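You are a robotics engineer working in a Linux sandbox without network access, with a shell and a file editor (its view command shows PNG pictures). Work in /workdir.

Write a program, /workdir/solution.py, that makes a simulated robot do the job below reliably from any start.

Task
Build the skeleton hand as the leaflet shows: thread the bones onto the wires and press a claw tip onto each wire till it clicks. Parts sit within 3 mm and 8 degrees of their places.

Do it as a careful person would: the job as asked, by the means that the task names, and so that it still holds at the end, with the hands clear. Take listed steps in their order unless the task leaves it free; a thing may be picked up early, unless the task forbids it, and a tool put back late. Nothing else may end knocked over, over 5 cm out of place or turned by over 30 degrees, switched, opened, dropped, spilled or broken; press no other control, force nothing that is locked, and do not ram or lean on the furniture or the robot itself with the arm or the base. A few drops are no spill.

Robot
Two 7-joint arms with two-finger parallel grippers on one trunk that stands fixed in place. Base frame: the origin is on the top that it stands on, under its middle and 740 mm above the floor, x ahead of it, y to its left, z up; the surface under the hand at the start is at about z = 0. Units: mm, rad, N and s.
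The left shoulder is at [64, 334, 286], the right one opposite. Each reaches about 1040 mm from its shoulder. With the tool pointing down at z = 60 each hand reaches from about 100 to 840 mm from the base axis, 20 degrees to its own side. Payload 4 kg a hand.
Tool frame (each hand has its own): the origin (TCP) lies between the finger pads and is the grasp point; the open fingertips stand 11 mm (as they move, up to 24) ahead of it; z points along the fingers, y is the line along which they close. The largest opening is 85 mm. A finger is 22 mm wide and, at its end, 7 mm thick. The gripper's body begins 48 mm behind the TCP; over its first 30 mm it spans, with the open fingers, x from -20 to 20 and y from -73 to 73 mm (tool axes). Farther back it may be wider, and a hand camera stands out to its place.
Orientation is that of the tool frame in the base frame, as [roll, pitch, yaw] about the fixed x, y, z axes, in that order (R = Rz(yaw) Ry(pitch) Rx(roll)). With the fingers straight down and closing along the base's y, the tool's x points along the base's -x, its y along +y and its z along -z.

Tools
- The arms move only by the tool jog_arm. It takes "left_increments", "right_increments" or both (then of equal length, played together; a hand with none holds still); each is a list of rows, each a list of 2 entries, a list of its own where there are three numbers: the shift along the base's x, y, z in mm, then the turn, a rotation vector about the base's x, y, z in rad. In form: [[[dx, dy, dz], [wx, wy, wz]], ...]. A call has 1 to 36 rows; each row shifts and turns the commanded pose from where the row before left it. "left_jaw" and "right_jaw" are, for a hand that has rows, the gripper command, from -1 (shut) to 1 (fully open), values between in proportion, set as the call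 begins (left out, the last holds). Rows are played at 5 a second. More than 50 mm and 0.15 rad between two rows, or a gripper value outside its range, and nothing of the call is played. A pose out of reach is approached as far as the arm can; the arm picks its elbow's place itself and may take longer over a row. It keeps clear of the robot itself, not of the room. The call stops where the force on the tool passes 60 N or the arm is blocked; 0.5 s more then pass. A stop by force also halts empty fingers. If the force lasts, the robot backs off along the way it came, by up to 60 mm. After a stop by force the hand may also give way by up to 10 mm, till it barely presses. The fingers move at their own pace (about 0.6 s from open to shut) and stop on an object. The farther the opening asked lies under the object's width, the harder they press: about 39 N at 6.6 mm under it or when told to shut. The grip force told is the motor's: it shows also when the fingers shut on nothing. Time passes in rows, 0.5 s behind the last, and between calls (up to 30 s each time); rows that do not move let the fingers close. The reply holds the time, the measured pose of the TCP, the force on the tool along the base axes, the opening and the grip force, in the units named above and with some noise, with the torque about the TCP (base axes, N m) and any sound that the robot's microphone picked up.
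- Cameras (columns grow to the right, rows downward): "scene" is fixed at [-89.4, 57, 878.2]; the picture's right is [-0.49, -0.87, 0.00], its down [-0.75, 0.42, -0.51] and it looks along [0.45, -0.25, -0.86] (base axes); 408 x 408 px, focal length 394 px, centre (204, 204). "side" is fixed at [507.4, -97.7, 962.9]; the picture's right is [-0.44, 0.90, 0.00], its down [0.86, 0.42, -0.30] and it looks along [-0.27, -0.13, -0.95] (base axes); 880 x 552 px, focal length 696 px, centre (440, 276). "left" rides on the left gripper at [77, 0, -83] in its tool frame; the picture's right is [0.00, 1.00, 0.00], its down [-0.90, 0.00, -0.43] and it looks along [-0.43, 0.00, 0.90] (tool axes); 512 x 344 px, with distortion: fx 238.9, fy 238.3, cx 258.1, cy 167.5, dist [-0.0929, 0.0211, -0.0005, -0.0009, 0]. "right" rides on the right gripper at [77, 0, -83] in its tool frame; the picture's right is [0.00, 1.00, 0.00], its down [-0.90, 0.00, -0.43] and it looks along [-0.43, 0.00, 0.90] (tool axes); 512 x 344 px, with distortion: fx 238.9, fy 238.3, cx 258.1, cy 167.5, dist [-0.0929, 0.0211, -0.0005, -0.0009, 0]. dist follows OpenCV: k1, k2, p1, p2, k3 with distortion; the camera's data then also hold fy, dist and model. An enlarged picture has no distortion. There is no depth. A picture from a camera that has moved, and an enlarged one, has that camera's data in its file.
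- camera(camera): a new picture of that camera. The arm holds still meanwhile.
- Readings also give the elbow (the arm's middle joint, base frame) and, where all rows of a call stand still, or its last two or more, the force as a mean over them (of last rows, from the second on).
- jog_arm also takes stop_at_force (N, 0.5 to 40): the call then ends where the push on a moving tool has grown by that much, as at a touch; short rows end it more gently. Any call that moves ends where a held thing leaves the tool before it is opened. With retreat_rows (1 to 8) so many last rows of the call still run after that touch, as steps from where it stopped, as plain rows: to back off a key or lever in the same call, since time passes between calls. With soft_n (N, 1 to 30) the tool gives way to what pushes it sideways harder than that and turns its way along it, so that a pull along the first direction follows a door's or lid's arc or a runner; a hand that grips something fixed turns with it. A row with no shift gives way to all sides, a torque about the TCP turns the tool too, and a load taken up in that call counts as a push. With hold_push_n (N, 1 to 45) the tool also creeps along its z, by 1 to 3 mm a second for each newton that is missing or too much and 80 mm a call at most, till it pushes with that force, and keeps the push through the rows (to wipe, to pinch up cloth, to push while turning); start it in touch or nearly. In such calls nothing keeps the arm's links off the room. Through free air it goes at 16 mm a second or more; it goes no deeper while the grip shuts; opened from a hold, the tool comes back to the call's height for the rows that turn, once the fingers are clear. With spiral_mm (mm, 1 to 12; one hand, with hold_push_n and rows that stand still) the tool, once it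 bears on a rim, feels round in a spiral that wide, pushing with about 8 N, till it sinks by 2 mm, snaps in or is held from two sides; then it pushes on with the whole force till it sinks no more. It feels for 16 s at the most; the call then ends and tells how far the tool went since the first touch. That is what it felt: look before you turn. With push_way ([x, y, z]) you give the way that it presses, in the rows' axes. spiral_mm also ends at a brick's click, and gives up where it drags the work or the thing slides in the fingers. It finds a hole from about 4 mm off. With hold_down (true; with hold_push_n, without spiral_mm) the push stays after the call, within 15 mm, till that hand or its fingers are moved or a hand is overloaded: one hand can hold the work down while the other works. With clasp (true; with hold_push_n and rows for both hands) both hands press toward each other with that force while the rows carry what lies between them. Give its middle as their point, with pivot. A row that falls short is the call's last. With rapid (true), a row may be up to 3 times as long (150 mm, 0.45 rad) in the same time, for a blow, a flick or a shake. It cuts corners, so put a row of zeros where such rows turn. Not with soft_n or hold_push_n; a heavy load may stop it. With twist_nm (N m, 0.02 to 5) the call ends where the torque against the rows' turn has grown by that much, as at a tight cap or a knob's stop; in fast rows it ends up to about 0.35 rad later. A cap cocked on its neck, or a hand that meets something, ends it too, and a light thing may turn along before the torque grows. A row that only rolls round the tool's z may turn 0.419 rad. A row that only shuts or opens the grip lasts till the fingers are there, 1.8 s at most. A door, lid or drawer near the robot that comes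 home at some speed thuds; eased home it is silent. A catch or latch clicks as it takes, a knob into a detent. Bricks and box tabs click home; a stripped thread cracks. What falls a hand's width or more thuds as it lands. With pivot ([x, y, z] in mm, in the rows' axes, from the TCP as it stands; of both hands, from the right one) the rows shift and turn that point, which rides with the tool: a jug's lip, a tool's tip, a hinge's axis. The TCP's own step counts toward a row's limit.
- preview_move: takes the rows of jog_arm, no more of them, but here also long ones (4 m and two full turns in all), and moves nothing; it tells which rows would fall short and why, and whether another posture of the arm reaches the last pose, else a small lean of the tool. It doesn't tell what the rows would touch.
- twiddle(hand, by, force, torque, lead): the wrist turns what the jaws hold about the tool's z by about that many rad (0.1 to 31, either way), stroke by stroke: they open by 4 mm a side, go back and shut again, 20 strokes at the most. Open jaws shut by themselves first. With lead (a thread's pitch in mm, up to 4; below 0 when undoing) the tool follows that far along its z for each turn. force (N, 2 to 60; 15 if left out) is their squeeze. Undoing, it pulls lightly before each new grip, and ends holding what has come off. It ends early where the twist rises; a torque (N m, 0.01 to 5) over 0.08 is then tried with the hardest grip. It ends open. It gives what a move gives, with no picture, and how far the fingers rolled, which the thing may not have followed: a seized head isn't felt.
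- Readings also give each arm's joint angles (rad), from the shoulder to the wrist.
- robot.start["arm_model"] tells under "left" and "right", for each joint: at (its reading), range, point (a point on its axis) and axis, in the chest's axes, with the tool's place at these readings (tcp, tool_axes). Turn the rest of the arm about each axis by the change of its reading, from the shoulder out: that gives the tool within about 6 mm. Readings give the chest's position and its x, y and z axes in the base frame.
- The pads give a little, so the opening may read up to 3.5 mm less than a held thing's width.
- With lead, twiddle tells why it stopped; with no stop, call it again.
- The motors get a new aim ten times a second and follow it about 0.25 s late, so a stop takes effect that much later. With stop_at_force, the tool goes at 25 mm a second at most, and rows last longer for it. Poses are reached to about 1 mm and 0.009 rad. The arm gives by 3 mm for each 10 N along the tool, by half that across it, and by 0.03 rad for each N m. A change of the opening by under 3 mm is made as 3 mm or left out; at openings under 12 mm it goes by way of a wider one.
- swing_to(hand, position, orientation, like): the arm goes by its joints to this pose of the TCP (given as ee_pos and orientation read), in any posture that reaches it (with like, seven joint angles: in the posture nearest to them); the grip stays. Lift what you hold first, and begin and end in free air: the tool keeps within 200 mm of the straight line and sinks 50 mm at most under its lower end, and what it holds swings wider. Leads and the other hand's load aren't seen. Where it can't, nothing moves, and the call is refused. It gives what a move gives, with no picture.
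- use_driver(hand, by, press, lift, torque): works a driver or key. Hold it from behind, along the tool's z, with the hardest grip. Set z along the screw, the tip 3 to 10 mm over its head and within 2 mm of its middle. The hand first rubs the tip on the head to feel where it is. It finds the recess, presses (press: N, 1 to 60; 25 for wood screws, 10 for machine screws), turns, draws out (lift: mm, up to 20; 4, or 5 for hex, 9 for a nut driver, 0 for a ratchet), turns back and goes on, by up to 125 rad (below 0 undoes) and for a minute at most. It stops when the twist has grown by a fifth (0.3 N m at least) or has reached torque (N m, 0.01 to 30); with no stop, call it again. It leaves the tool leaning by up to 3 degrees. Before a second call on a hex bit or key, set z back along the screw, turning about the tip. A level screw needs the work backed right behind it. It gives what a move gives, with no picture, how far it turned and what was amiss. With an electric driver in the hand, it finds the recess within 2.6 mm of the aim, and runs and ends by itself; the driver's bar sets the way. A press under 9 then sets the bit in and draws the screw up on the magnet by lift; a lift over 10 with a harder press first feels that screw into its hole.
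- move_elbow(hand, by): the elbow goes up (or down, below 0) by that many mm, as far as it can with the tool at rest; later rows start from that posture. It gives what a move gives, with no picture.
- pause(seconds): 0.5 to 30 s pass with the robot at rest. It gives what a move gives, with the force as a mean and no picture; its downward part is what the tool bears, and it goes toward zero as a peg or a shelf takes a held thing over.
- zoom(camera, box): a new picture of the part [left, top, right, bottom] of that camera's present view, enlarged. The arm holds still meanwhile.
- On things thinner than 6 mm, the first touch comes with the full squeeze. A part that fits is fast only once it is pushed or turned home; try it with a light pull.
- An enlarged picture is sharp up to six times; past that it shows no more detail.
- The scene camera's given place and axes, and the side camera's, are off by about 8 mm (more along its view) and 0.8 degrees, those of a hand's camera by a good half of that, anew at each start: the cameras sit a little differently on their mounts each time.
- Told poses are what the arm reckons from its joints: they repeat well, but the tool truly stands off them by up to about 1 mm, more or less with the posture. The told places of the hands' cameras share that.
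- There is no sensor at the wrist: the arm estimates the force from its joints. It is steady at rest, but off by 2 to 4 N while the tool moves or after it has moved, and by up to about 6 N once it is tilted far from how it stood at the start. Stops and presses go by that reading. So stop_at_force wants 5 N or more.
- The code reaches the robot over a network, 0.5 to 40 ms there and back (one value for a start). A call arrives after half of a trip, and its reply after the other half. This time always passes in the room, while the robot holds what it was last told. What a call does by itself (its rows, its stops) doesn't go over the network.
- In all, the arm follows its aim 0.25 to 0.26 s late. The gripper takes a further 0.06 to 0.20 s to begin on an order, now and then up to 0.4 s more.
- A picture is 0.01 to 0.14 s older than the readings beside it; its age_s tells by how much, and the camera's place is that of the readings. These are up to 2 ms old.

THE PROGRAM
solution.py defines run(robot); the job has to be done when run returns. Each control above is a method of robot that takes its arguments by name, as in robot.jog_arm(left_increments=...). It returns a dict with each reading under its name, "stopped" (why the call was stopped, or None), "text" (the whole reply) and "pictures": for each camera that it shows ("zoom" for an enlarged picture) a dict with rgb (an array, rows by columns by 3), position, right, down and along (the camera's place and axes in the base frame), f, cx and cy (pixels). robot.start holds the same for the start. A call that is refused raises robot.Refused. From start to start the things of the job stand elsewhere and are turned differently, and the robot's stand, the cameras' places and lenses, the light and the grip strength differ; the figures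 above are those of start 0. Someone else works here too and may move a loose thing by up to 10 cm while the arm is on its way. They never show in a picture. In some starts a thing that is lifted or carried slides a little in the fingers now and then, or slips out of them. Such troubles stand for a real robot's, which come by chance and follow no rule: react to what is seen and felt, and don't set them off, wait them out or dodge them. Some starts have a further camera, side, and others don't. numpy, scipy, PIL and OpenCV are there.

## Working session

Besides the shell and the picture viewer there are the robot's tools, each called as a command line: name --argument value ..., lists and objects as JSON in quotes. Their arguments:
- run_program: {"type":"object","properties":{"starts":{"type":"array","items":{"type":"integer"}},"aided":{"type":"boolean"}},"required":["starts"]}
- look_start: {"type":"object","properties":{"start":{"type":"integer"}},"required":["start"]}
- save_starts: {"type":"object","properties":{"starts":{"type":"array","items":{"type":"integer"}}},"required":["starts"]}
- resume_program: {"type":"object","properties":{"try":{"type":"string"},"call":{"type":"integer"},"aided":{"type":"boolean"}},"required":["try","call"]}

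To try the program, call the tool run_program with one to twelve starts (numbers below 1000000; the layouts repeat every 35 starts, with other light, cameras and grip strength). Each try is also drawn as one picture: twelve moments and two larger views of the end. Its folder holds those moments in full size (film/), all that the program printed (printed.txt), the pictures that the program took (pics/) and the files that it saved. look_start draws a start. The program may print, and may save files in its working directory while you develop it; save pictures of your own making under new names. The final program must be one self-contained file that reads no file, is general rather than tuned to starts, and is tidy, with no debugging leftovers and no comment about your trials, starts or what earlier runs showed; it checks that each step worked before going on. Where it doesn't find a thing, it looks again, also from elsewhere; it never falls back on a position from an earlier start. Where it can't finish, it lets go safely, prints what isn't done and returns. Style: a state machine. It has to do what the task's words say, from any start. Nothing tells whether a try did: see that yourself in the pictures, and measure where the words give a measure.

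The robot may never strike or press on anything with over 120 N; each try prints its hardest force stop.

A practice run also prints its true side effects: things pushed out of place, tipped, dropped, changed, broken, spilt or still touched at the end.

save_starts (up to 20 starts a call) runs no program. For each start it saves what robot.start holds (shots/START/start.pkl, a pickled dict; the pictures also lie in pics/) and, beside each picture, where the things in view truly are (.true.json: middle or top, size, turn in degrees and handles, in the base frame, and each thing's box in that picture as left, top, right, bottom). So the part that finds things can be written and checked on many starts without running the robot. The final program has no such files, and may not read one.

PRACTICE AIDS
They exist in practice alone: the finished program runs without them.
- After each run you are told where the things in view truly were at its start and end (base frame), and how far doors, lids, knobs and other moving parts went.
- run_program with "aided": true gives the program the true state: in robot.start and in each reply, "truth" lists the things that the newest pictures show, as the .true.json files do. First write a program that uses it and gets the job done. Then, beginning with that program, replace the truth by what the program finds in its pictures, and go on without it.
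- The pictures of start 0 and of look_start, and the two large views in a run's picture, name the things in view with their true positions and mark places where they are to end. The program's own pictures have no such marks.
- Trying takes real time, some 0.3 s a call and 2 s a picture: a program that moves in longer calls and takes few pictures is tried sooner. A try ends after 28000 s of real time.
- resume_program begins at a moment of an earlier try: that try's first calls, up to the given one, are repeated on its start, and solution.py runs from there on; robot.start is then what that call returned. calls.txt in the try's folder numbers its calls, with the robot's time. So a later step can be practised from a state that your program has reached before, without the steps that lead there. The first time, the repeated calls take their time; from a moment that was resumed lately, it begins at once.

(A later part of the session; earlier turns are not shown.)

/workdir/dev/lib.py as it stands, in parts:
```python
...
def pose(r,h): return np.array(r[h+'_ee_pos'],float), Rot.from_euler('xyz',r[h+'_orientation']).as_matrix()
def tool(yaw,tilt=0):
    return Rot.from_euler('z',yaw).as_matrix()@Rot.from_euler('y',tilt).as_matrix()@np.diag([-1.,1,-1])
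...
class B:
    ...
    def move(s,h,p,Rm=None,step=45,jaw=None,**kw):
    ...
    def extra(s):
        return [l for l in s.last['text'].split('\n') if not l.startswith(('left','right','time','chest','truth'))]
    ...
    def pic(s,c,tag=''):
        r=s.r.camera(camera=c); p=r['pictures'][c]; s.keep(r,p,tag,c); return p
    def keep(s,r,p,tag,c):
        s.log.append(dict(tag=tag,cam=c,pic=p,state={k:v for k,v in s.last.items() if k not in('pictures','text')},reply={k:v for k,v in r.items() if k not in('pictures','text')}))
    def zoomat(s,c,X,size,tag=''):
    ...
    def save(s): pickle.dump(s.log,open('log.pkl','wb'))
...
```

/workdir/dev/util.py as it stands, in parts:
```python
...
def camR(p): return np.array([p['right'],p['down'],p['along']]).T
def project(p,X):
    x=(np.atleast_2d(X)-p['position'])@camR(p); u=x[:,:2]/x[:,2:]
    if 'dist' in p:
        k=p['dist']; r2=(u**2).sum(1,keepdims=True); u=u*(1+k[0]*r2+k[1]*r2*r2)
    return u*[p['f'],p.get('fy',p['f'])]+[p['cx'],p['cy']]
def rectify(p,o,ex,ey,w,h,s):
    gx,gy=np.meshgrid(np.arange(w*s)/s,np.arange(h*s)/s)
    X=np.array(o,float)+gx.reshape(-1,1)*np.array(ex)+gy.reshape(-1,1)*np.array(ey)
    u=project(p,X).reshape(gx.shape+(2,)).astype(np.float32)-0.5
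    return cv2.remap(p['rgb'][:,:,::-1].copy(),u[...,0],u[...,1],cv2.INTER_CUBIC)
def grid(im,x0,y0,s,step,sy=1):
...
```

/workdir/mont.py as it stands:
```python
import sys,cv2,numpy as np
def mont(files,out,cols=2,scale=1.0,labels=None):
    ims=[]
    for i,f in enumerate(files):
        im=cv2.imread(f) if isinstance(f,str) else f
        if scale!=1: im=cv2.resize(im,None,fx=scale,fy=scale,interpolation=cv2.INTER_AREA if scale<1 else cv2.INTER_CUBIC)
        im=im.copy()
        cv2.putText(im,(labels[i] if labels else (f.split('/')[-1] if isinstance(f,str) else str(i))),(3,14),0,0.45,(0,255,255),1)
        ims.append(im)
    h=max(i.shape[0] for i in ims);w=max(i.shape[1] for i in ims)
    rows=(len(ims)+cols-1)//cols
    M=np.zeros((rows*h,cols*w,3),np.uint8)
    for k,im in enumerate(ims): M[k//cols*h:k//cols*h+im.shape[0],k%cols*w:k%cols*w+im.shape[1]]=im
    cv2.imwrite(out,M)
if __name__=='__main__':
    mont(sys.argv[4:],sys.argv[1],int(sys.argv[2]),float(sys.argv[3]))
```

```bash
cd /workdir; python3 mont.py v/a.png 3 1 $(ls runs/005_start8/pics/*png | grep -v 000_); head -12 runs/005_start8/printed.txt
```

```text
left [350.8 -36.  250. ] -> [351.3, -35.4, 249.8] dR 0.005 None F [-1.1, 1.4, -0.2] w 85.2 0.1 q [0.45, 0.723, -0.524, 1.182, -0.009, 1.595, 2.231] t 2.1 1.2 []
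left [350.8 -36.   49. ] -> [350.4, -36.1, 49.2] dR 0.002 None F [1.2, 0.7, 2.0] w 85.2 0.0 q [0.461, 0.969, -0.468, 1.41, 0.073, 1.14, 2.297] t 4.4 1.2 []
left [350.8 -36.  250. ] -> [350.4, -35.6, 250.7] dR 0.004 None F [0.6, -0.1, 1.4] w 85.2 0.0 q [0.445, 0.719, -0.532, 1.185, -0.005, 1.592, 2.229] t 6.1 1.0 []
left [452.8 -71.  250. ] -> [452.5, -71.1, 250.3] dR 0.006 None F [0.5, 0.9, 0.9] w 85.2 0.0 q [0.532, 1.011, -0.482, 0.565, 0.072, 1.927, 2.286] t 7.2 0.9 []
left [452.8 -71.   49. ] -> [451.9, -70.5, 48.7] dR 0.003 None F [-0.2, 0.6, 2.1] w 85.2 0.0 q [0.494, 1.168, -0.436, 0.897, 0.103, 1.459, 2.365] t 8.9 1.1 []
left [452.8 -71.  250. ] -> [451.9, -71.5, 250.9] dR 0.005 None F [0.6, 1.8, 2.0] w 85.2 0.1 q [0.534, 1.002, -0.476, 0.578, 0.066, 1.916, 2.288] t 10.6 1.0 []
left [153.  -19.8 250. ] -> [152.2, -19.2, 250.2] dR 0.006 None F [0.0, -2.0, 2.1] w 85.2 0.1 q [0.901, 0.639, -0.827, 1.461, 0.394, 1.682, 2.943] t 13.5 1.8 []
left [153.  -19.8  52. ] -> [152.3, -19.0, 51.8] dR 0.004 None F [-0.6, -0.3, 1.0] w 85.2 0.0 q [0.965, 0.934, -0.695, 1.674, 0.576, 1.246, 2.805] t 15.0 1.2 []
left [153.  -19.8 250. ] -> [153.0, -19.2, 249.3] dR 0.001 None F [-0.9, -0.3, -0.1] w 85.2 0.1 q [0.899, 0.646, -0.829, 1.457, 0.396, 1.688, 2.939] t 17.2 1.6 []
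left [150.   74.2 250. ] -> [149.6, 74.5, 249.5] dR 0.004 None F [-0.3, -1.9, 1.7] w 85.2 0.0 q [0.6, 0.536, -1.103, 1.768, 0.396, 1.588, 2.873] t 18.4 0.8 []
left [150.   74.2  52. ] -> [149.4, 74.6, 52.7] dR 0.001 None F [-0.1, 0.3, 0.4] w 85.2 0.0 q [0.773, 0.892, -0.871, 1.998, 0.709, 1.136, 2.618] t 20.6 1.4 []
left [150.   74.2 250. ] -> [149.9, 74.0, 250.2] dR 0.001 None F [-0.8, -0.8, 2.2] w 85.2 0.1 q [0.602, 0.539, -1.103, 1.765, 0.396, 1.595, 2.873] t 22.9 1.4 []
```

View /workdir/v/a.png

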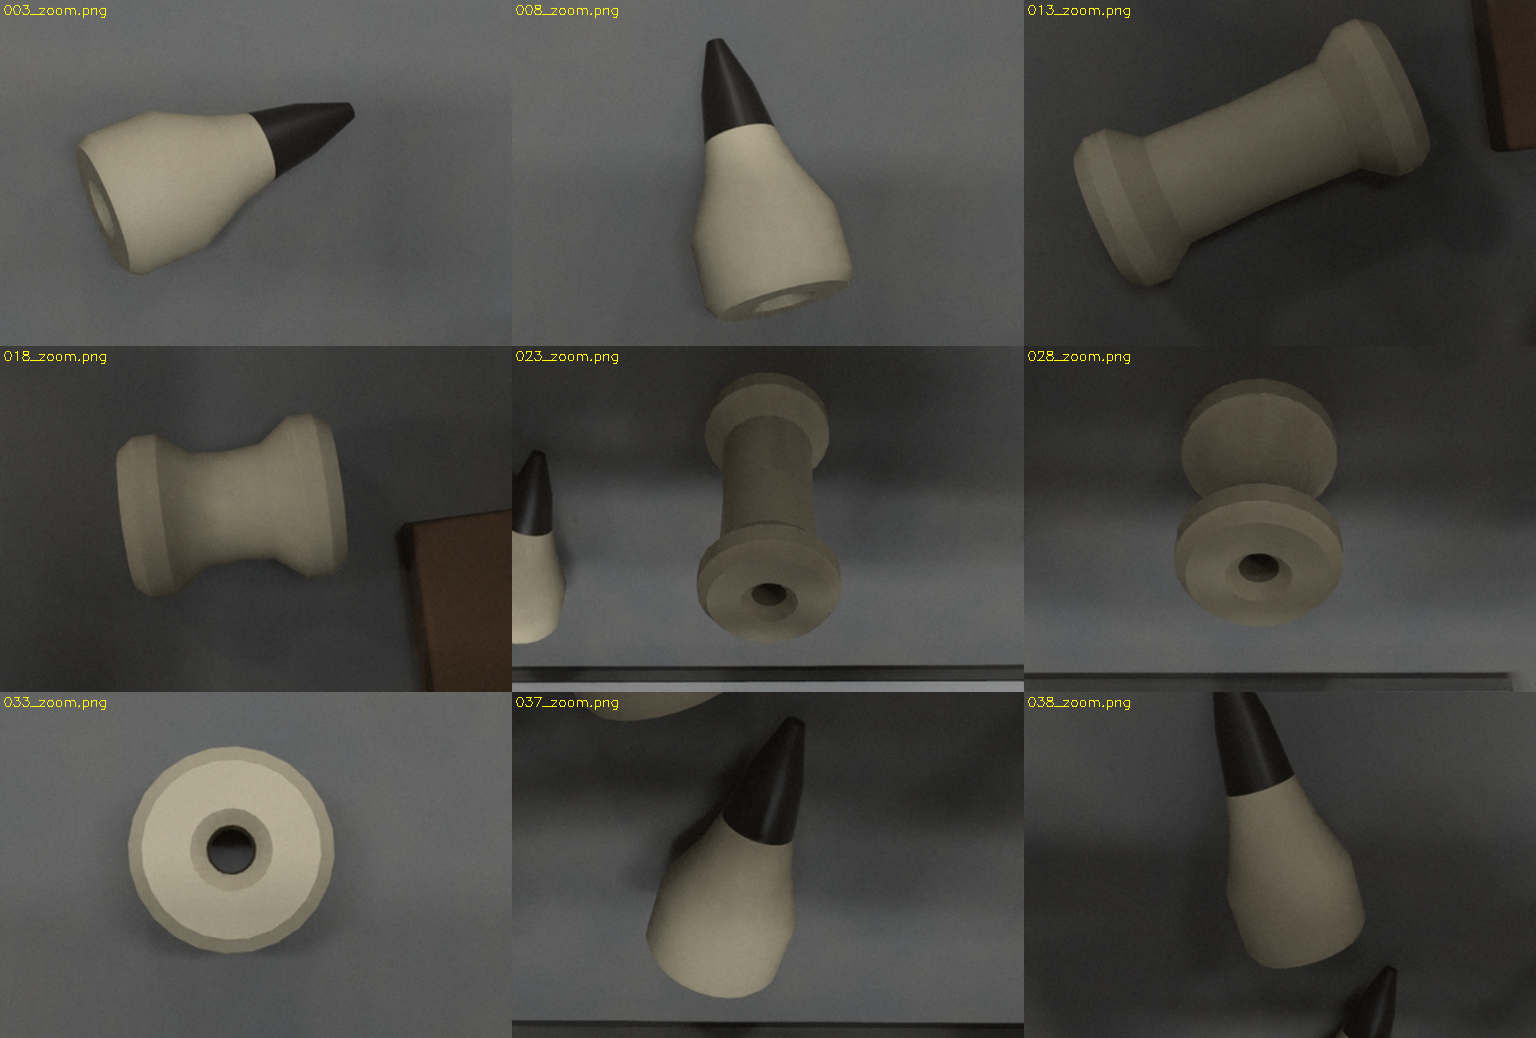

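```bash
cd /workdir; cat > t.py <<'E'
import sys; sys.path.insert(0,'dev')
from util import *
L=pickle.load(open('runs/005_start8/log.pkl','rb'))
def back(p,u,z):
    d=camR(p)@np.array([(u[0]-p['cx'])/p['f'],(u[1]-p['cy'])/p['f'],1]); return p['position']+d*(z-p['position'][2])/d[2]
ims=[]
for i,(ua,za,ub,zb) in enumerate([((103,207),12,(352,109),1.8),((270,302),12,(202,40),1.8),((102,216),10.5,(388,86),10.5),((126,168),10.5,(338,146),10.5)]):
    p=L[i]['pic']; A=back(p,ua,za); Bb=back(p,ub,zb); ex=(Bb-A)/np.linalg.norm(Bb-A); ey=np.cross([0,0,1],ex); ey/=np.linalg.norm(ey)
    print(A,Bb,np.linalg.norm(Bb-A),p['position'])
    im=rectify(p,A-4*ex-13*ey,ex,ey,50,26,17)
    im=(255*(im/255.)**.6).astype(np.uint8)
    ims.append(grid(im,-4,-13,17,2))
cv2.imwrite('v/a.png',np.vstack([np.hstack(ims[:2]),np.hstack(ims[2:])]))
E
python3 t.py
```

```text
[321.26594505 -55.78136058  12.        ] [308.08789678 -22.96631582   1.8       ] 36.80391444229743 [316.2 -36.5 158.2]
[435.48075874 -69.79247508  12.        ] [400.81561388 -79.06034451   1.8       ] 37.30423128137698 [418.  -71.5 157.5]
[132.58659046   7.67908296  10.5       ] [170.29995983  24.91814002  10.5       ] 41.4666530744728 [152.   13.9 160.7]
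[132.69530944 108.21723602  10.5       ] [160.65270885 111.1693975   10.5       ] 28.112834067731956 [149.1 108.1 161.5]
```

View /workdir/v/a.png

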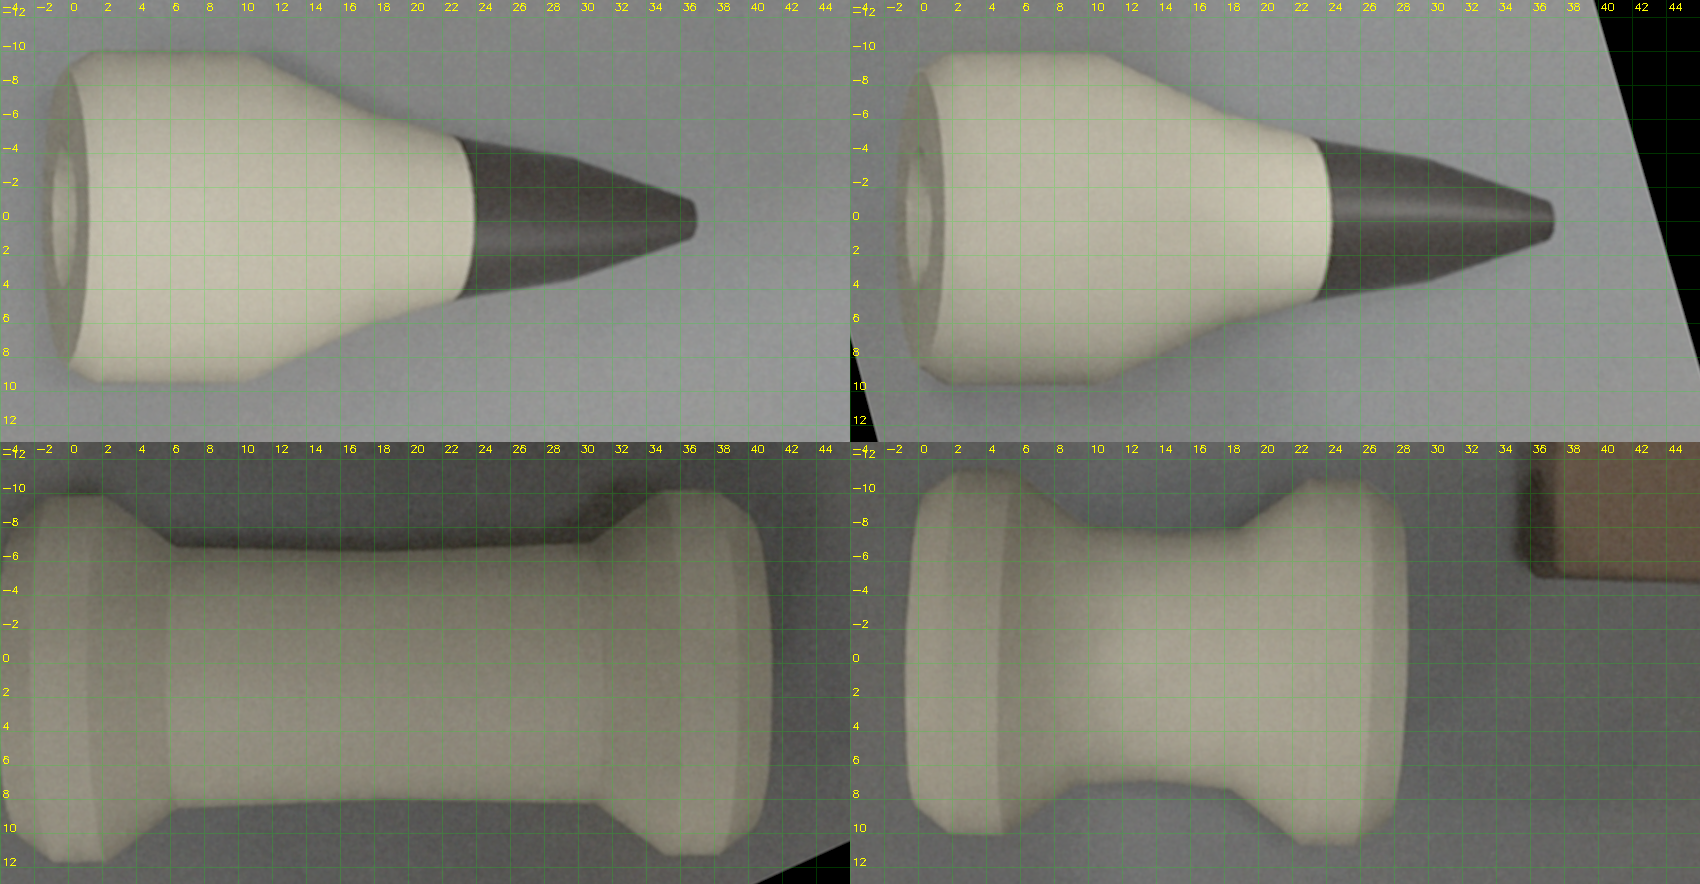

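```bash
cd /workdir; cat > dev/kin.py <<'E'
import numpy as np
from scipy.spatial.transform import Rotation as Rot
class Chain:
    def __init__(s,start,h):
        m=start['arm_model'][h]; A=np.array(start['chest axes']).T; c=np.array(start['chest position'])
        s.at=np.array(m['at']); s.lo,s.hi=np.array(m['range']).T
        s.pt=np.array(m['point'])@A.T+c; ax=np.array(m['axis'])@A.T; s.ax=ax/np.linalg.norm(ax,axis=1,keepdims=True)
        s.tcp=A@m['tcp']+c; s.R0=Rot.from_matrix(A@np.array(m['tool_axes']).T).as_matrix()
        s.K=np.array([np.cross(np.eye(3),a) for a in s.ax]); s.K2=s.K@s.K
    def fk(s,q):
        q=np.atleast_2d(q); n=len(q); R=np.tile(np.eye(3),(n,1,1)); t=np.zeros((n,3)); P=np.empty((n,7,3)); A=np.empty((n,7,3))
        d=q-s.at; sn=np.sin(d)[:,:,None,None]; cs=np.cos(d)[:,:,None,None]
        E=np.eye(3)+sn*s.K+(1-cs)*s.K2
        for j in range(7):
            P[:,j]=R@s.pt[j]+t; A[:,j]=R@s.ax[j]
            R=R@E[:,j]; t=P[:,j]-R@s.pt[j]
        return R@s.tcp+t,R@s.R0,P,A
    def ik(s,p,R,q,it=40,margin=0.1):
        q=np.array(np.atleast_2d(q),float)
        for _ in range(it):
            x,M,P,A=s.fk(q)
            e=np.hstack([(p-x)/300,Rot.from_matrix(R@M.transpose(0,2,1)).as_rotvec()])
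            J=np.concatenate([np.cross(A,x[:,None]-P)/300,A],2).transpose(0,2,1)
            dq=(J.transpose(0,2,1)@np.linalg.solve(J@J.transpose(0,2,1)+1e-3*np.eye(6),e[...,None]))[...,0]
            dq*=np.minimum(1,0.4/np.maximum(np.abs(dq).max(1,keepdims=True),1e-9))
            q=np.clip(q+dq,s.lo+margin,s.hi-margin)
        return q,np.linalg.norm(e,axis=1)
E
cat >> dev/lib.py <<'E'
from kin import Chain
def swing(b,h,p,R,verbose=True):
    ch=Chain(b.r.start,h); q0=np.array(b.last[h+'_joint angles']); sg=1 if h=='left' else -1
    seeds=[q0]+[np.r_[np.arctan2(p[1]-330*sg,p[0]-60)*-1,0.4,0,1.4,0,1.3,a] for a in(-2,0,2)]
    q,e=ch.ik(np.array(p,float),R,seeds); c=np.abs(q-q0).sum(1)*.2+np.abs(q[:,2])+1e3*e; k=np.argmin(c); q=q[k]
    t=time.time(); t0=b.last['time']
    try: b.last=b.r.swing_to(hand=h,position=[float(v) for v in p],orientation=[float(v) for v in Rot.from_matrix(R).as_euler('xyz')],like=[float(v) for v in q])
    except b.r.Refused as ex: print('REFUSED',p,q.round(2),e[k],ex); return False
    pp,RR=pose(b.last,h); b.cmd[h]=(np.array(p,float),R); qa=np.array(b.last[h+'_joint angles']); x,M,_,_=ch.fk(qa)
    if verbose: print('swing',h,np.round(p),'err',(pp-p).round(1),'%.3f'%Rot.from_matrix(RR@R.T).magnitude(),'dq %.2f'%np.abs(q-q0).max(),'qerr %.3f'%np.abs(qa-q).max(),'fk',(x[0]-pp).round(1),'%.4f'%Rot.from_matrix(RR@M[0].T).magnitude(),'ik %.4f'%e[k],'dt %.1f'%(b.last['time']-t0),round(time.time()-t,1),b.last['stopped'],b.extra())
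    return True
def tiles(b,h,tag):
    b.pic(h,tag+' full')
    for box in ([0,0,256,172],[256,0,512,172],[0,150,256,322],[256,150,512,322],[128,70,384,242]):
        r=b.r.zoom(camera=h,box=box); b.keep(r,r['pictures']['zoom'],tag,h)
E
cat > solution.py <<'E'
import sys; sys.path.insert(0,'/workdir/dev')
from lib import *
def run(robot):
    b=B(robot)
    swing(b,'left',[300,450,380],tool(0))
    h='right'
    for i,(p,yaw,tilt) in enumerate([([350,-450,320],0,0),([350,-150,320],0,0),([350,-300,320],0.6,0.2),([330,-300,320],1.57,0),([400,-200,320],3.14,0),([330,-100,320],4.7,0),([250,-150,320],0,0.3),([380,-200,300],0,-0.4)]):
        swing(b,h,p,tool(yaw,tilt)); tiles(b,h,'s%d'%i)
    for k in range(6):
        b.zoomat(h,[580,-200,130],60,'still')
        r=robot.pause(seconds=0.5); print(r['right_ee_pos'],r['right_orientation'],r['right_joint angles'],r['right_wrist_force'])
    swing(b,h,[297,-195,300],tool(0))
    for i,(p,yaw,tilt) in enumerate([([297,-195,235],0,0),([297,-240,235],0,0),([297,-150,235],0,0),([297,-195,235],1.57,0),([297,-195,235],3.14,0),([297,-195,235],4.7,0),([330,-195,235],3.14,-0.6),([340,-195,215],3.14,-0.9)]):
        swing(b,h,[p[0],p[1],300],tool(yaw,tilt)); b.move(h,p); tiles(b,h,'p%d'%i)
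        b.zoomat(h,[297,-195,150],50,'w%d'%i)
        b.move(h,[p[0],p[1],300])
    b.save()
E
```

```text
(no output)
```

run_program --starts '[0]'

```text
start 0: the program ran to its end; ended at 132 s after 150 calls; force stops 0; side effects: none; picture: runs/006_start0/film.png
truly, at the start (base frame, mm): bony palm middle [297.0, -195.0, 87.0], turned -90.0 degrees; long finger bone middle [217.0, -144.0, 21.0], turned -39.0 degrees; long finger bone middle [207.0, -332.0, 21.0], turned 56.0 degrees; long finger bone middle [415.0, -210.0, 21.0], turned 117.0 degrees; long finger bone middle [340.0, -323.0, 21.0], turned 40.0 degrees; long finger bone middle [380.0, -258.0, 21.0], turned 156.0 degrees; short finger bone middle [210.0, -34.0, 14.0], turned -168.0 degrees; short finger bone middle [199.0, -236.0, 14.0], turned -9.0 degrees; short finger bone middle [454.0, -101.0, 14.0], turned -85.0 degrees; short finger bone middle [222.0, -405.0, 14.0], turned 158.0 degrees; claw tip middle [417.0, -81.0, 7.0], turned 30.0 degrees; claw tip middle [434.0, -169.0, 7.0], turned -82.0 degrees; claw tip middle [299.0, -65.0, 7.0], turned -112.0 degrees; claw tip middle [497.0, -487.0, 7.0], turned -11.0 degrees; claw tip middle [170.0, -394.0, 7.0], turned -159.0 degrees; drying board middle [347.0, -395.0, 10.0], turned -90.0 degrees
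truly, at the end (base frame, mm): bony palm middle [297.0, -195.0, 87.0], turned -90.0 degrees; long finger bone middle [217.0, -144.0, 21.0], turned -39.0 degrees; long finger bone middle [207.0, -332.0, 21.0], turned 56.0 degrees; long finger bone middle [415.0, -210.0, 21.0], turned 117.0 degrees; long finger bone middle [340.0, -323.0, 21.0], turned 40.0 degrees; long finger bone middle [380.0, -258.0, 21.0], turned 156.0 degrees; short finger bone middle [210.0, -34.0, 14.0], turned -168.0 degrees; short finger bone middle [199.0, -236.0, 14.0], turned -9.0 degrees; short finger bone middle [454.0, -101.0, 14.0], turned -85.0 degrees; short finger bone middle [222.0, -405.0, 14.0], turned 158.0 degrees; claw tip middle [417.0, -81.0, 7.0], turned 30.0 degrees; claw tip middle [434.0, -169.0, 7.0], turned -82.0 degrees; claw tip middle [299.0, -65.0, 7.0], turned -112.0 degrees; claw tip middle [497.0, -487.0, 7.0], turned -11.0 degrees; claw tip middle [170.0, -394.0, 7.0], turned -159.0 degrees; leaflet middle [581.0, -200.0, 133.0], turned -90.0 degrees
0.286, 0.08, -0.389, 2.035, 0.038, 1.031, 2.447] t 88.9 0.5 []
right [ 297 -150  300] -> [296.7, -150.2, 300.4] dR 0.006 None F [1.5, -0.6, 1.1] w 85.1 0.0 q [0.267, 0.002, -0.379, 1.881, 0.003, 1.253, 2.491] t 90.1 0.6 []
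swing right [ 297 -195  300] err [0.1 0.4 0.1] 0.006 dq 4.55 qerr 0.113 fk [-0.3  0.2 -0.2] 0.0013 ik 0.0000 dt 13.9 7.4 None []
right [ 297 -195  235] -> [296.7, -194.6, 234.8] dR 0.005 None F [0.6, -0.6, 1.4] w 85.1 0.0 q [0.126, 0.019, -0.389, 2.094, 0.007, 1.028, -2.086] t 104.9 0.7 []
right [ 297 -195  300] -> [296.6, -195.2, 300.1] dR 0.007 None F [1.2, -2.3, 3.6] w 85.1 0.0 q [0.112, -0.063, -0.37, 1.939, -0.024, 1.255, -2.042] t 106.1 0.6 []
swing right [ 297 -195  300] err [-0.5  0.1 -0.7] 0.004 dq 1.56 qerr 0.005 fk [ 0.3 -0.  -0. ] 0.0013 ik 0.0000 dt 5.2 2.6 None []
right [ 297 -195  235] -> [297.1, -195.1, 235.1] dR 0.006 None F [-0.2, -0.3, 4.0] w 85.1 0.1 q [0.202, 0.019, -0.318, 2.093, 0.01, 1.033, -0.525] t 112.3 0.8 []
right [ 297 -195  300] -> [296.0, -195.4, 300.5] dR 0.005 None F [0.4, -2.0, 1.9] w 85.1 0.0 q [0.192, -0.061, -0.304, 1.939, -0.014, 1.26, -0.492] t 113.5 0.6 []
swing right [ 297 -195  300] err [-0.3  0.3  0.5] 0.001 dq 1.56 qerr 0.005 fk [ 0.   0.2 -0.3] 0.0010 ik 0.0000 dt 5.2 3.3 None []
right [ 297 -195  235] -> [297.0, -195.2, 235.0] dR 0.002 None F [0.2, -0.7, 2.6] w 85.1 0.1 q [0.269, 0.017, -0.246, 2.096, 0.003, 1.031, 1.04] t 119.6 0.9 []
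right [ 297 -195  300] -> [296.3, -195.5, 300.4] dR 0.004 None F [2.1, -1.4, 2.7] w 85.1 0.0 q [0.26, -0.061, -0.234, 1.941, -0.014, 1.26, 1.065] t 120.8 0.6 []
swing right [ 330 -195  300] err [ 0.6 -0.2  0.4] 0.002 dq 1.37 qerr 0.024 fk [-0.4  0.3 -0.1] 0.0010 ik 0.0000 dt 4.7 2.7 None []
right [ 330 -195  235] -> [330.1, -194.8, 234.8] dR 0.005 None F [-1.4, -2.2, -0.6] w 85.1 0.0 q [0.253, 0.496, -0.058, 1.635, -0.147, 1.592, -0.272] t 126.5 0.7 []
right [ 330 -195  300] -> [329.5, -194.9, 300.2] dR 0.003 None F [-1.2, -1.6, -0.4] w 85.1 0.0 q [0.251, 0.421, -0.059, 1.522, -0.154, 1.77, -0.302] t 127.7 0.6 []
swing right [ 340 -195  300] err [-0.2  0.1 -0.1] 0.007 dq 0.64 qerr 0.032 fk [-0.1 -0.1 -0.1] 0.0021 ik 0.0514 dt 2.2 1.3 None []
right [ 340 -195  215] -> [340.1, -195.8, 214.6] dR 0.004 None F [0.0, -2.8, 0.3] w 85.1 0.0 q [-0.112, 0.86, -0.672, 1.44, 0.051, 1.782, -0.59] t 131.1 0.6 []
right [ 340 -195  300] -> [340.0, -195.0, 300.1] dR 0.006 None F [0.0, -3.5, -0.7] w 85.1 0.1 q [-0.11, 0.747, -0.686, 1.333, -0.026, 1.974, -0.618] t 132.4 0.8 []
```

```bash
cd /workdir; head -22 runs/006_start0/printed.txt | cut -c1-220; cat > t.py <<'E'
import sys; sys.path.insert(0,'dev')
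from util import *
from mont import mont
L=pickle.load(open('runs/006_start0/log.pkl','rb'))
S=[e['pic'] for e in L if e['tag']=='still']
g0=S[0]['rgb'].mean(2).astype(np.float32)
X=np.array([580,-200,130.])
for p in S:
    g=p['rgb'].mean(2).astype(np.float32)
    print(np.round(cv2.phaseCorrelate(g0,g)[0],2),(project(p,X)-project(S[0],X)).round(2),p['position'],p['along'],p['f'],p['cx'],p['cy'],g.mean())
mont([e['pic']['rgb'][:,:,::-1] for e in L if e['tag'].endswith('full') and e['tag'][0]=='s']+[e['pic']['rgb'][:,:,::-1] for e in L if e['tag']=='s1'][:4],'v/a.png',3)
mont([e['pic']['rgb'][:,:,::-1] for e in L if e['tag'].endswith('full') and e['tag'][0]=='p'][:4]+[e['pic']['rgb'][:,:,::-1] for e in L if e['tag'][0]=='w'],'v/b.png',3)
E
python3 t.py
```

```text
swing left [300 450 380] err [-0.2  0.6  0.1] 0.005 dq 5.16 qerr 0.020 fk [-0.1  0.3 -0.4] 0.0031 ik 0.0000 dt 15.6 9.4 None []
swing right [ 350 -450  320] err [-0.6  0.5  0. ] 0.006 dq 0.44 qerr 0.013 fk [-0.  -0.6 -0.3] 0.0023 ik 0.0000 dt 1.8 1.0 None []
swing right [ 350 -150  320] err [ 0.2 -0.4 -0.2] 0.004 dq 5.24 qerr 0.043 fk [ 0.1 -0.3 -0.4] 0.0019 ik 0.0000 dt 16.0 8.9 None []
swing right [ 350 -300  320] err [ 0.   0.2 -0.3] 0.005 dq 5.23 qerr 0.024 fk [-0.4 -0.4 -0.3] 0.0019 ik 0.0000 dt 15.9 8.2 None []
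swing right [ 330 -300  320] err [0.3 0.2 0.1] 0.003 dq 1.06 qerr 0.009 fk [-0.2 -0.7  0.1] 0.0014 ik 0.0000 dt 4.1 2.5 None []
swing right [ 400 -200  320] err [0.2 0.1 0. ] 0.004 dq 1.31 qerr 0.017 fk [0.  0.3 0.1] 0.0021 ik 0.0000 dt 4.7 2.5 None []
swing right [ 330 -100  320] err [0.4 0.  0.1] 0.003 dq 1.18 qerr 0.016 fk [-0.1  0.5 -0.2] 0.0019 ik 0.0000 dt 4.4 2.6 None []
swing right [ 250 -150  320] err [0.4 0.3 0.2] 0.003 dq 1.75 qerr 0.036 fk [-0.2  0.1 -0.2] 0.0018 ik 0.0000 dt 6.0 3.1 None []
swing right [ 380 -200  300] err [-0.1 -0.3  0.2] 0.002 dq 0.69 qerr 0.019 fk [ 0.2  0.3 -0.4] 0.0017 ik 0.0000 dt 2.9 1.7 None []
[380.0, -200.2, 300.1] [3.14, 0.398, -3.141] [0.159, -0.127, -0.353, 2.073, 0.197, 0.846, 2.519] [-0.1, -0.6, 2.8]
[380.0, -200.2, 300.1] [3.14, 0.398, -3.141] [0.159, -0.127, -0.354, 2.073, 0.197, 0.846, 2.519] [-0.1, -0.6, 2.8]
[380.0, -200.2, 300.1] [3.14, 0.398, -3.141] [0.159, -0.127, -0.354, 2.073, 0.197, 0.846, 2.519] [-0.1, -0.7, 2.8]
[380.0, -200.2, 300.1] [3.14, 0.398, -3.141] [0.159, -0.127, -0.354, 2.073, 0.197, 0.846, 2.519] [0.0, -0.7, 2.9]
[380.0, -200.2, 300.1] [3.14, 0.398, -3.141] [0.159, -0.127, -0.354, 2.073, 0.197, 0.846, 2.519] [-0.1, -0.8, 2.9]
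[380.0, -200.2, 300.1] [3.14, 0.398, -3.141] [0.159, -0.127, -0.354, 2.073, 0.197, 0.846, 2.519] [-0.1, -0.7, 2.9]
swing right [ 297 -195  300] err [ 0.  -0.1 -0.3] 0.006 dq 0.41 qerr 0.012 fk [-0.1 -0.2 -0.3] 0.0010 ik 0.0000 dt 8.7 1.0 None []
swing right [ 297 -195  300] err [ 0.2 -0.1 -0.4] 0.006 dq 0.01 qerr 0.005 fk [-0.3 -0.2 -0.2] 0.0018 ik 0.0000 dt 0.7 0.5 None []
right [ 297 -195  235] -> [296.5, -195.3, 235.1] dR 0.003 None F [1.5, -1.1, 1.9] w 85.1 0.0 q [0.192, 0.016, -0.325, 2.098, 0.009, 1.028, 2.618] t 81.8 0.5 []
right [ 297 -195  300] -> [296.4, -194.8, 300.0] dR 0.006 None F [1.4, 1.7, 2.2] w 85.1 0.1 q [0.183, -0.063, -0.309, 1.939, -0.017, 1.257, 2.649] t 83.0 0.6 []
swing right [ 297 -240  300] err [-0.2 -0.4  0.3] 0.007 dq 0.17 qerr 0.007 fk [-0.1 -0.1 -0. ] 0.0012 ik 0.0000 dt 1.2 0.8 None []
right [ 297 -240  235] -> [296.7, -239.7, 235.2] dR 0.004 None F [2.4, -2.6, 3.0] w 85.1 0.0 q [0.131, -0.033, -0.222, 2.143, -0.007, 1.03, 2.789] t 85.1 0.7 []
right [ 297 -240  300] -> [297.0, -239.9, 300.2] dR 0.006 None F [1.2, -0.8, 0.8] w 85.1 0.1 q [0.127, -0.112, -0.204, 1.983, -0.021, 1.262, 2.813] t 86.3 0.5 []
[0. 0.] [[0. 0.]] [ 276.9 -201.   346.8] [ 0.7471  0.0035 -0.6648] 2114.2 257.1 -53.9 147.32245
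[0.   1.83] [[0.3  1.84]] [ 276.8 -201.   346.8] [ 0.7466  0.0034 -0.6653] 2114.2 257.1 -53.9 139.27957
[-0.16  1.4 ] [[-0.45  1.54]] [ 276.8 -200.9  346.8] [ 0.7467  0.0035 -0.6652] 2114.2 257.1 -53.9 145.31172
[-0.21  1.51] [[-0.27  1.7 ]] [ 276.8 -200.9  346.8] [ 0.7467  0.0035 -0.6653] 2114.2 257.1 -53.9 152.03583
[-0.24  1.48] [[-0.45  1.7 ]] [ 276.8 -200.9  346.8] [ 0.7467  0.0035 -0.6653] 2114.2 257.1 -53.9 143.2374
[-0.17  1.43] [[-0.45  1.54]] [ 276.8 -200.9  346.8] [ 0.7467  0.0035 -0.6652] 2114.2 257.1 -53.9 140.5881
```

View /workdir/v/a.png

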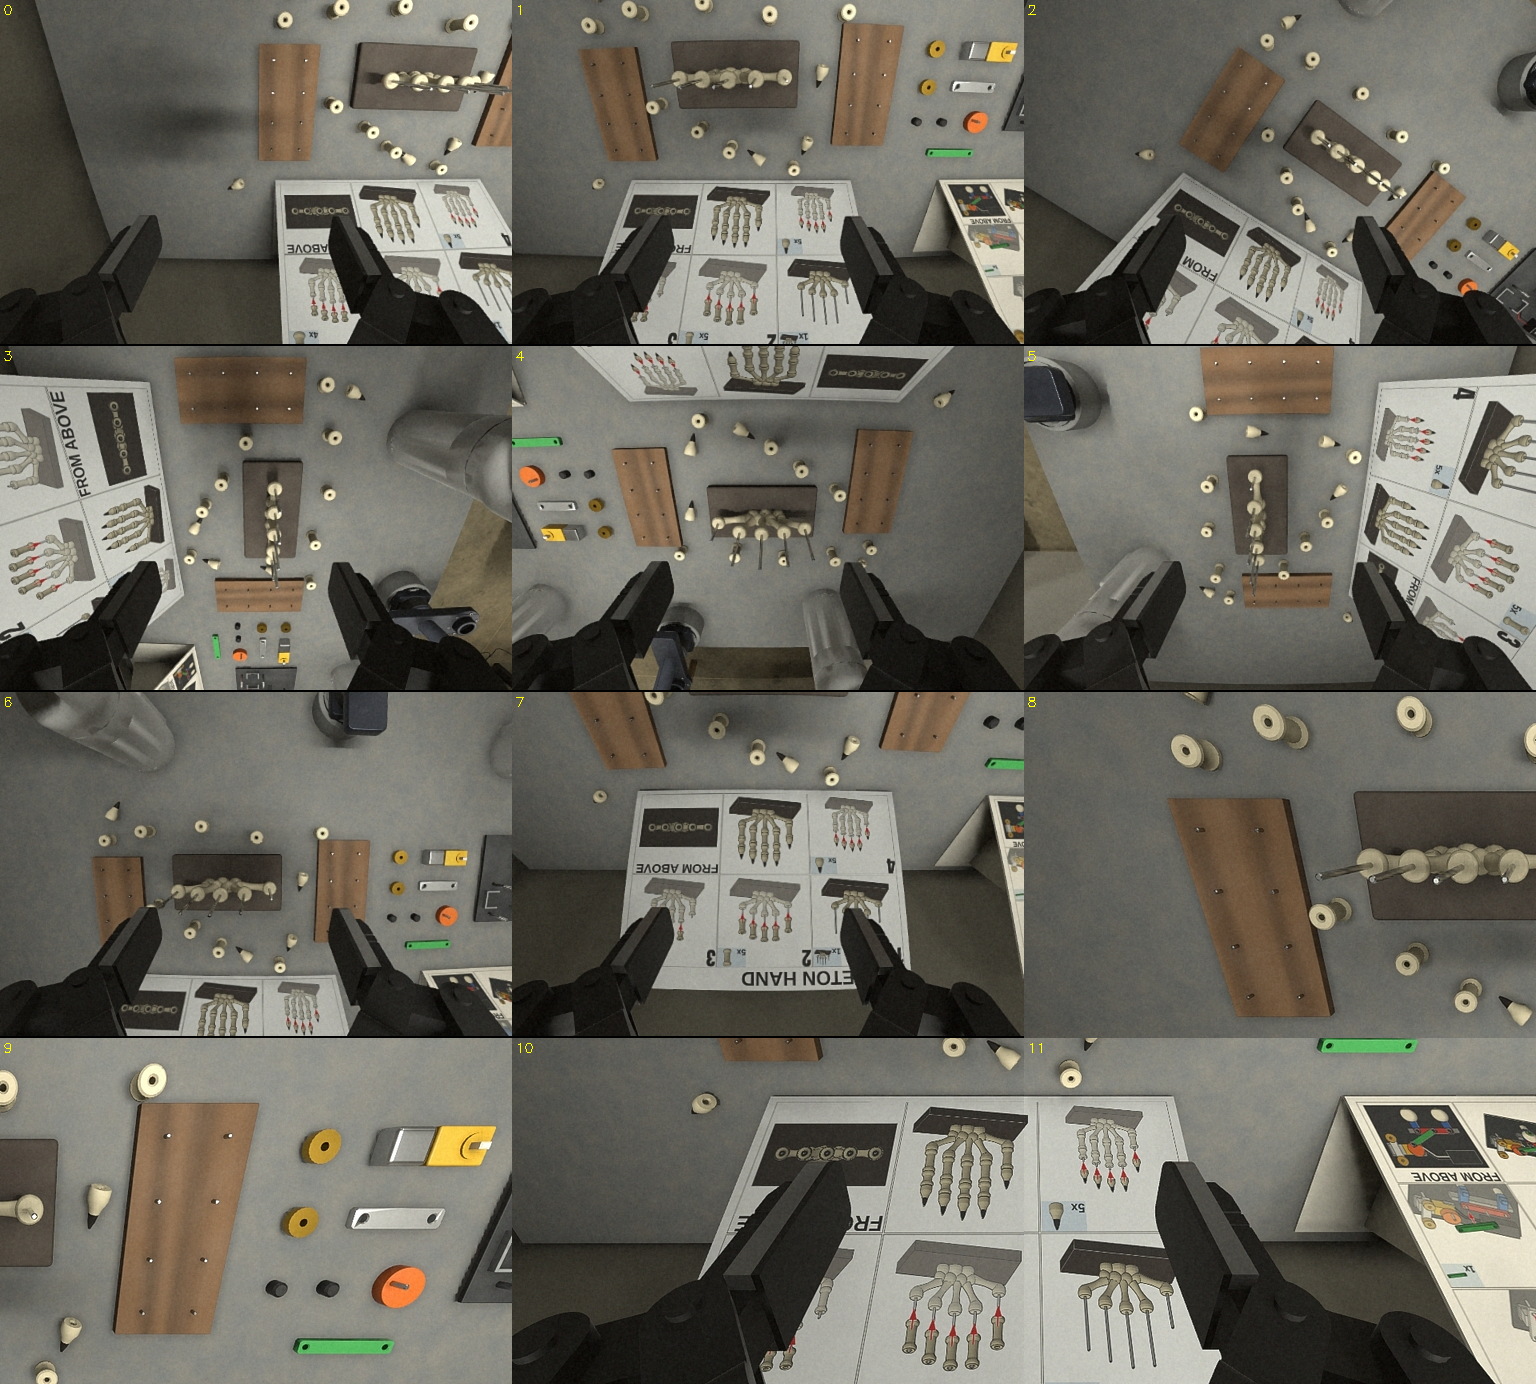

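View /workdir/v/b.png

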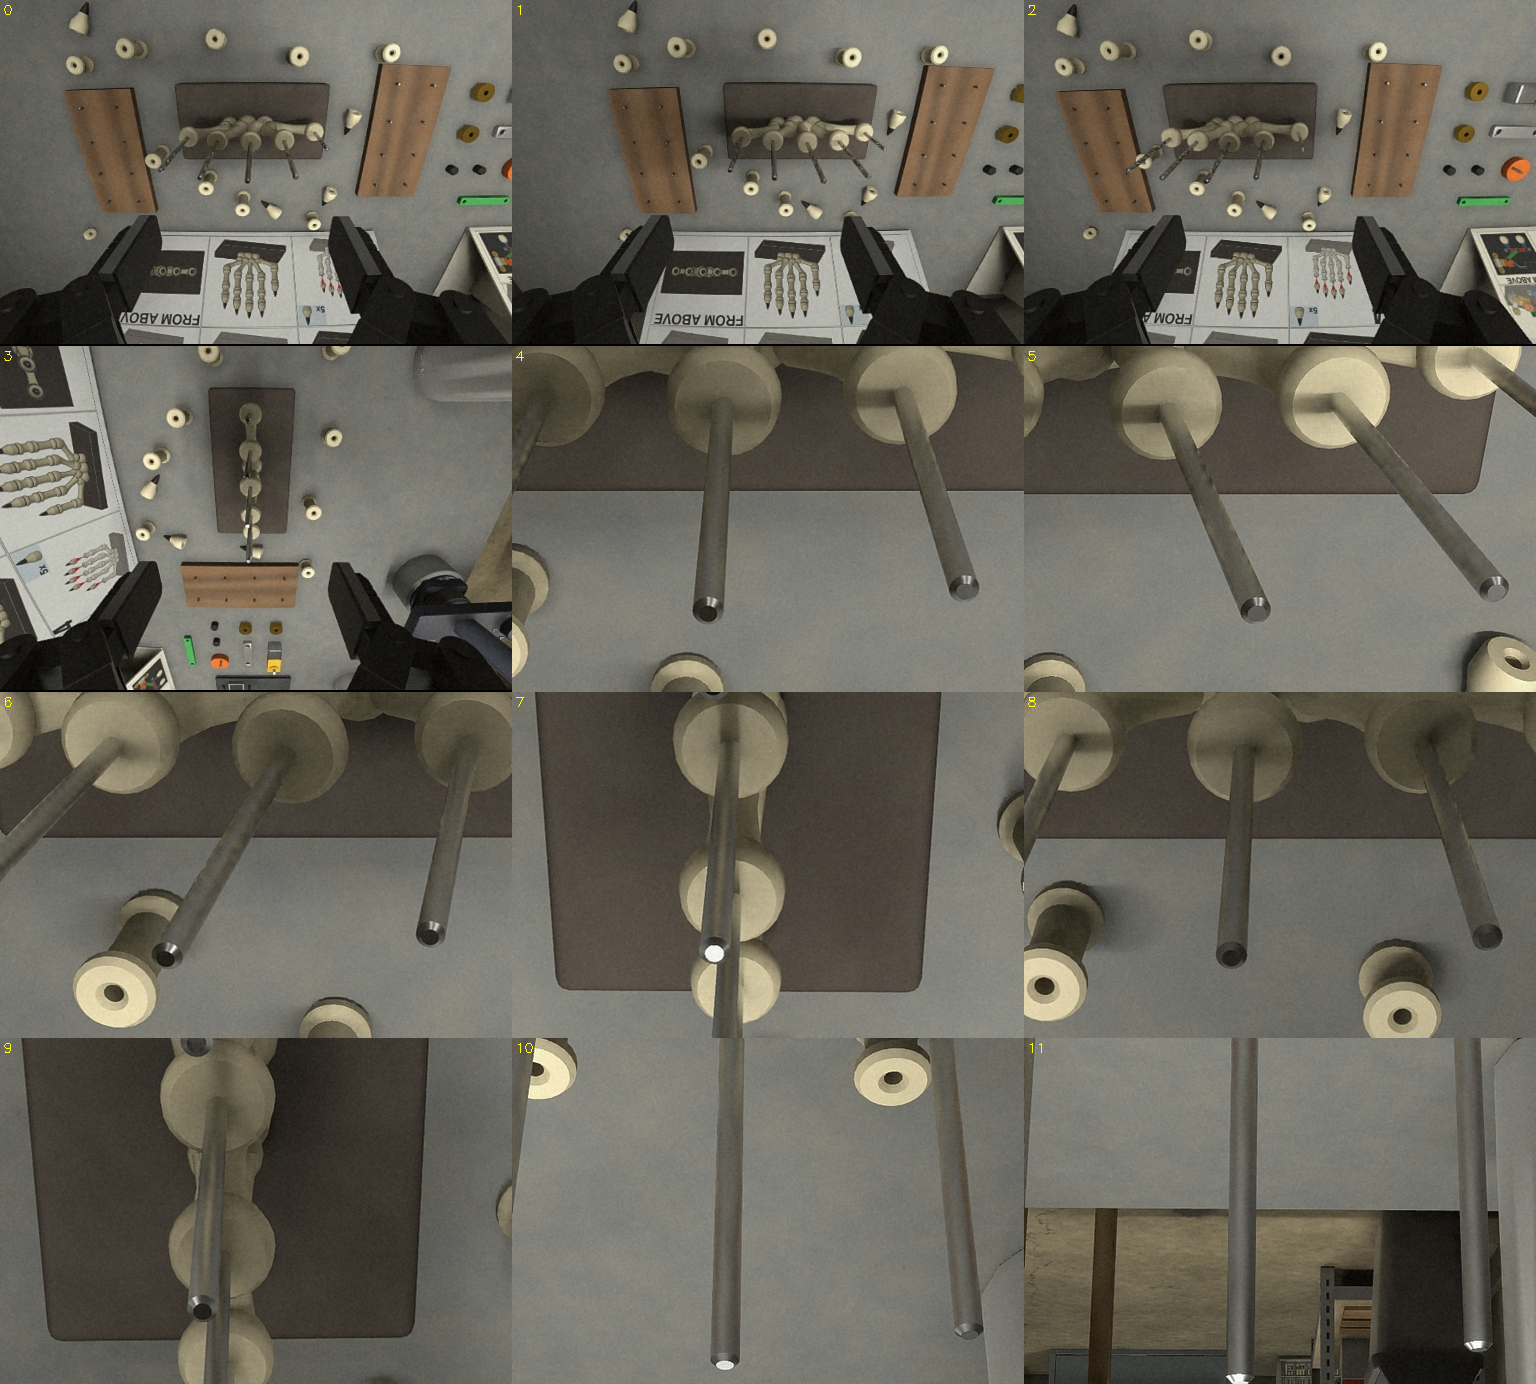

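```bash
cd /workdir; cat > dev/ba.py <<'E'
from util import *
from scipy.optimize import least_squares
sift=cv2.SIFT_create(contrastThreshold=0.02)
def feats(pics):
    D=[];O=[];Rs=[];X=[]
    for p in pics:
        g=cv2.cvtColor(p['rgb'],cv2.COLOR_RGB2GRAY); g=cv2.convertScaleAbs(g,alpha=120/np.median(g))
        k,d=sift.detectAndCompute(g,None)
        if d is None: continue
        u=np.array([q.pt for q in k])+0.5-0.25
        if 'dist' in p: x=cv2.undistortPoints(u[:,None],np.array([[p['f'],0,p['cx']],[0,p['fy'],p['cy']],[0,0,1]]),np.array(p['dist']))[:,0]
        else: x=(u-[p['cx'],p['cy']])/p['f']
        x=np.c_[x,np.ones(len(x))]; X.append(x/np.linalg.norm(x,axis=1,keepdims=True)); D.append(d); O.append(np.tile(p['position'],(len(x),1))); Rs.append(np.tile(camR(p),(len(x),1,1)))
    return [np.concatenate(a) for a in (D,X,O,Rs)]
def rays(c,X,O,Rs):
    return O+Rs@c[:3],np.einsum('nij,nj->ni',Rs,X@Rot.from_rotvec(c[3:]/500).as_matrix().T)
def cross(oa,da,ob,db):
    n=np.cross(da,db); s=np.linalg.norm(n,axis=1); n=n/s[:,None]; b=ob-oa
    ta=np.einsum('ni,ni->n',np.cross(b,db),n)/s; tb=np.einsum('ni,ni->n',np.cross(b,da),n)/s
    return np.einsum('ni,ni->n',b,n),ta,tb,s,oa+da*ta[:,None]
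def calib(views,verbose=True):
    F=[feats(v) for v in views]; A=[[],[],[]];B=[[],[],[]]; bf=cv2.BFMatcher(); ids=[]
    for i in range(len(F)):
        for j in range(i):
            m=[(a.queryIdx,a.trainIdx) for a,b in bf.knnMatch(F[i][0],F[j][0],k=2) if a.distance<0.75*b.distance]
            if not m: continue
            m=np.array(m); a=[x[m[:,0]] for x in F[i][1:]]; b=[x[m[:,1]] for x in F[j][1:]]
            miss,ta,tb,s,P=cross(*rays(np.zeros(6),*a),*rays(np.zeros(6),*b))
            ok=(np.abs(miss)<15)&(ta>80)&(tb>80)&(ta<900)&(s>.08)&(P[:,2]>-25)&(P[:,2]<280)
            for k in range(3): A[k].append(a[k][ok]); B[k].append(b[k][ok])
            ids+= [(i,j)]*ok.sum()
    A=[np.concatenate(a) for a in A];B=[np.concatenate(a) for a in B]; ids=np.array(ids)
    _,inv,cnt=np.unique(ids,axis=0,return_inverse=True,return_counts=True); wt=np.minimum(1,40/cnt[inv])**.5
    def res(c):
        miss,ta,tb,s,P=cross(*rays(c,*A),*rays(c,*B)); return miss*600/(ta+tb)
    c=np.zeros(6)
    for sc in (3,1,.5):
        for _ in range(3):
            w=wt/np.sqrt(1+(res(c)/sc)**2)
            r=least_squares(lambda c:np.r_[res(c)*w,c/4],c); c=r.x
    e=res(c); P=cross(*rays(c,*A),*rays(c,*B))[4]
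    if verbose: print(len(e),(np.abs(e)<1).sum(),'med %.2f'%np.median(np.abs(e)),c.round(2),np.sqrt(np.diag(np.linalg.inv(r.jac.T@r.jac))).round(2))
    return c,P[np.abs(e)<1]
def fix(p,c):
    q=dict(p); R=camR(p); q['position']=p['position']+R@c[:3]; R=R@Rot.from_rotvec(c[3:]/500).as_matrix(); q['right'],q['down'],q['along']=R.T; return q
E
cat > t.py <<'E'
import sys,time; sys.path.insert(0,'dev')
from ba import *
L=pickle.load(open('runs/006_start0/log.pkl','rb'))
V=lambda t:[e['pic'] for e in L if e['tag']==t][:4]
Fu=lambda t:[e['pic'] for e in L if e['tag']==t+' full']
S=['s%d'%i for i in range(8)];Pp=['p%d'%i for i in range(8)]
t=time.time()
calib([V(t) for t in S]); print(time.time()-t)
calib([V(t) for t in Pp])
calib([V(t) for t in S[:6]])
calib([V(t) for t in Pp[:6]])
calib([Fu(t) for t in S]); calib([Fu(t) for t in Pp])
c,P=calib([V(t) for t in S+Pp]); np.save('c0.npy',c)
im=np.zeros((1000,1200,3),np.uint8)
for x,y,z in P:
    cv2.circle(im,(int(600-y),int(700-x)),1,(255,int(np.clip(z,0,255)),0 if z<50 else 255),-1)
    cv2.circle(im,(int(x+200),int(990-z)),1,(255,255,255) if y<20 else (0,255,0),-1)
cv2.imwrite('v/a.png',im)
Q=P[(P[:,2]>40)&(P[:,0]>480)&(P[:,1]<10)]
r=least_squares(lambda a:a[0]+a[1]*Q[:,2]+a[2]*(Q[:,1]+200)-Q[:,0],[485,.5,0],loss='cauchy'); print(r.x)
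E
python3 t.py
```

```text
1570 1254 med 0.32 [ 5.   -0.71 -0.02  4.66  3.74 -0.72] [0.33 0.5  0.26 0.45 0.38 0.26]
2.348464012145996
1333 967 med 0.37 [ 4.14 -0.23 -1.57  4.18  5.04 -1.04] [0.36 0.73 1.45 0.42 0.53 0.68]
815 643 med 0.26 [ 5.35 -2.28  2.44  4.22  3.26 -0.15] [0.52 0.96 1.05 0.72 0.58 0.42]
1172 906 med 0.26 [ 5.67 -0.59 -0.77  4.35  2.63  1.47] [0.43 1.75 3.6  0.4  0.73 1.24]
1376 1077 med 0.43 [ 5.46 -0.34 -0.1   4.61  3.17 -0.35] [0.36 0.57 0.3  0.5  0.41 0.3 ]
1132 852 med 0.40 [ 4.26 -2.3   2.15  3.82  5.17 -1.93] [0.3  0.64 1.3  0.4  0.46 0.59]
5683 4364 med 0.34 [ 4.75 -0.76 -0.05  4.52  4.16 -0.96] [0.15 0.23 0.19 0.19 0.19 0.15]
[ 4.80840256e+02  5.76918073e-01 -3.19670447e-03]
```

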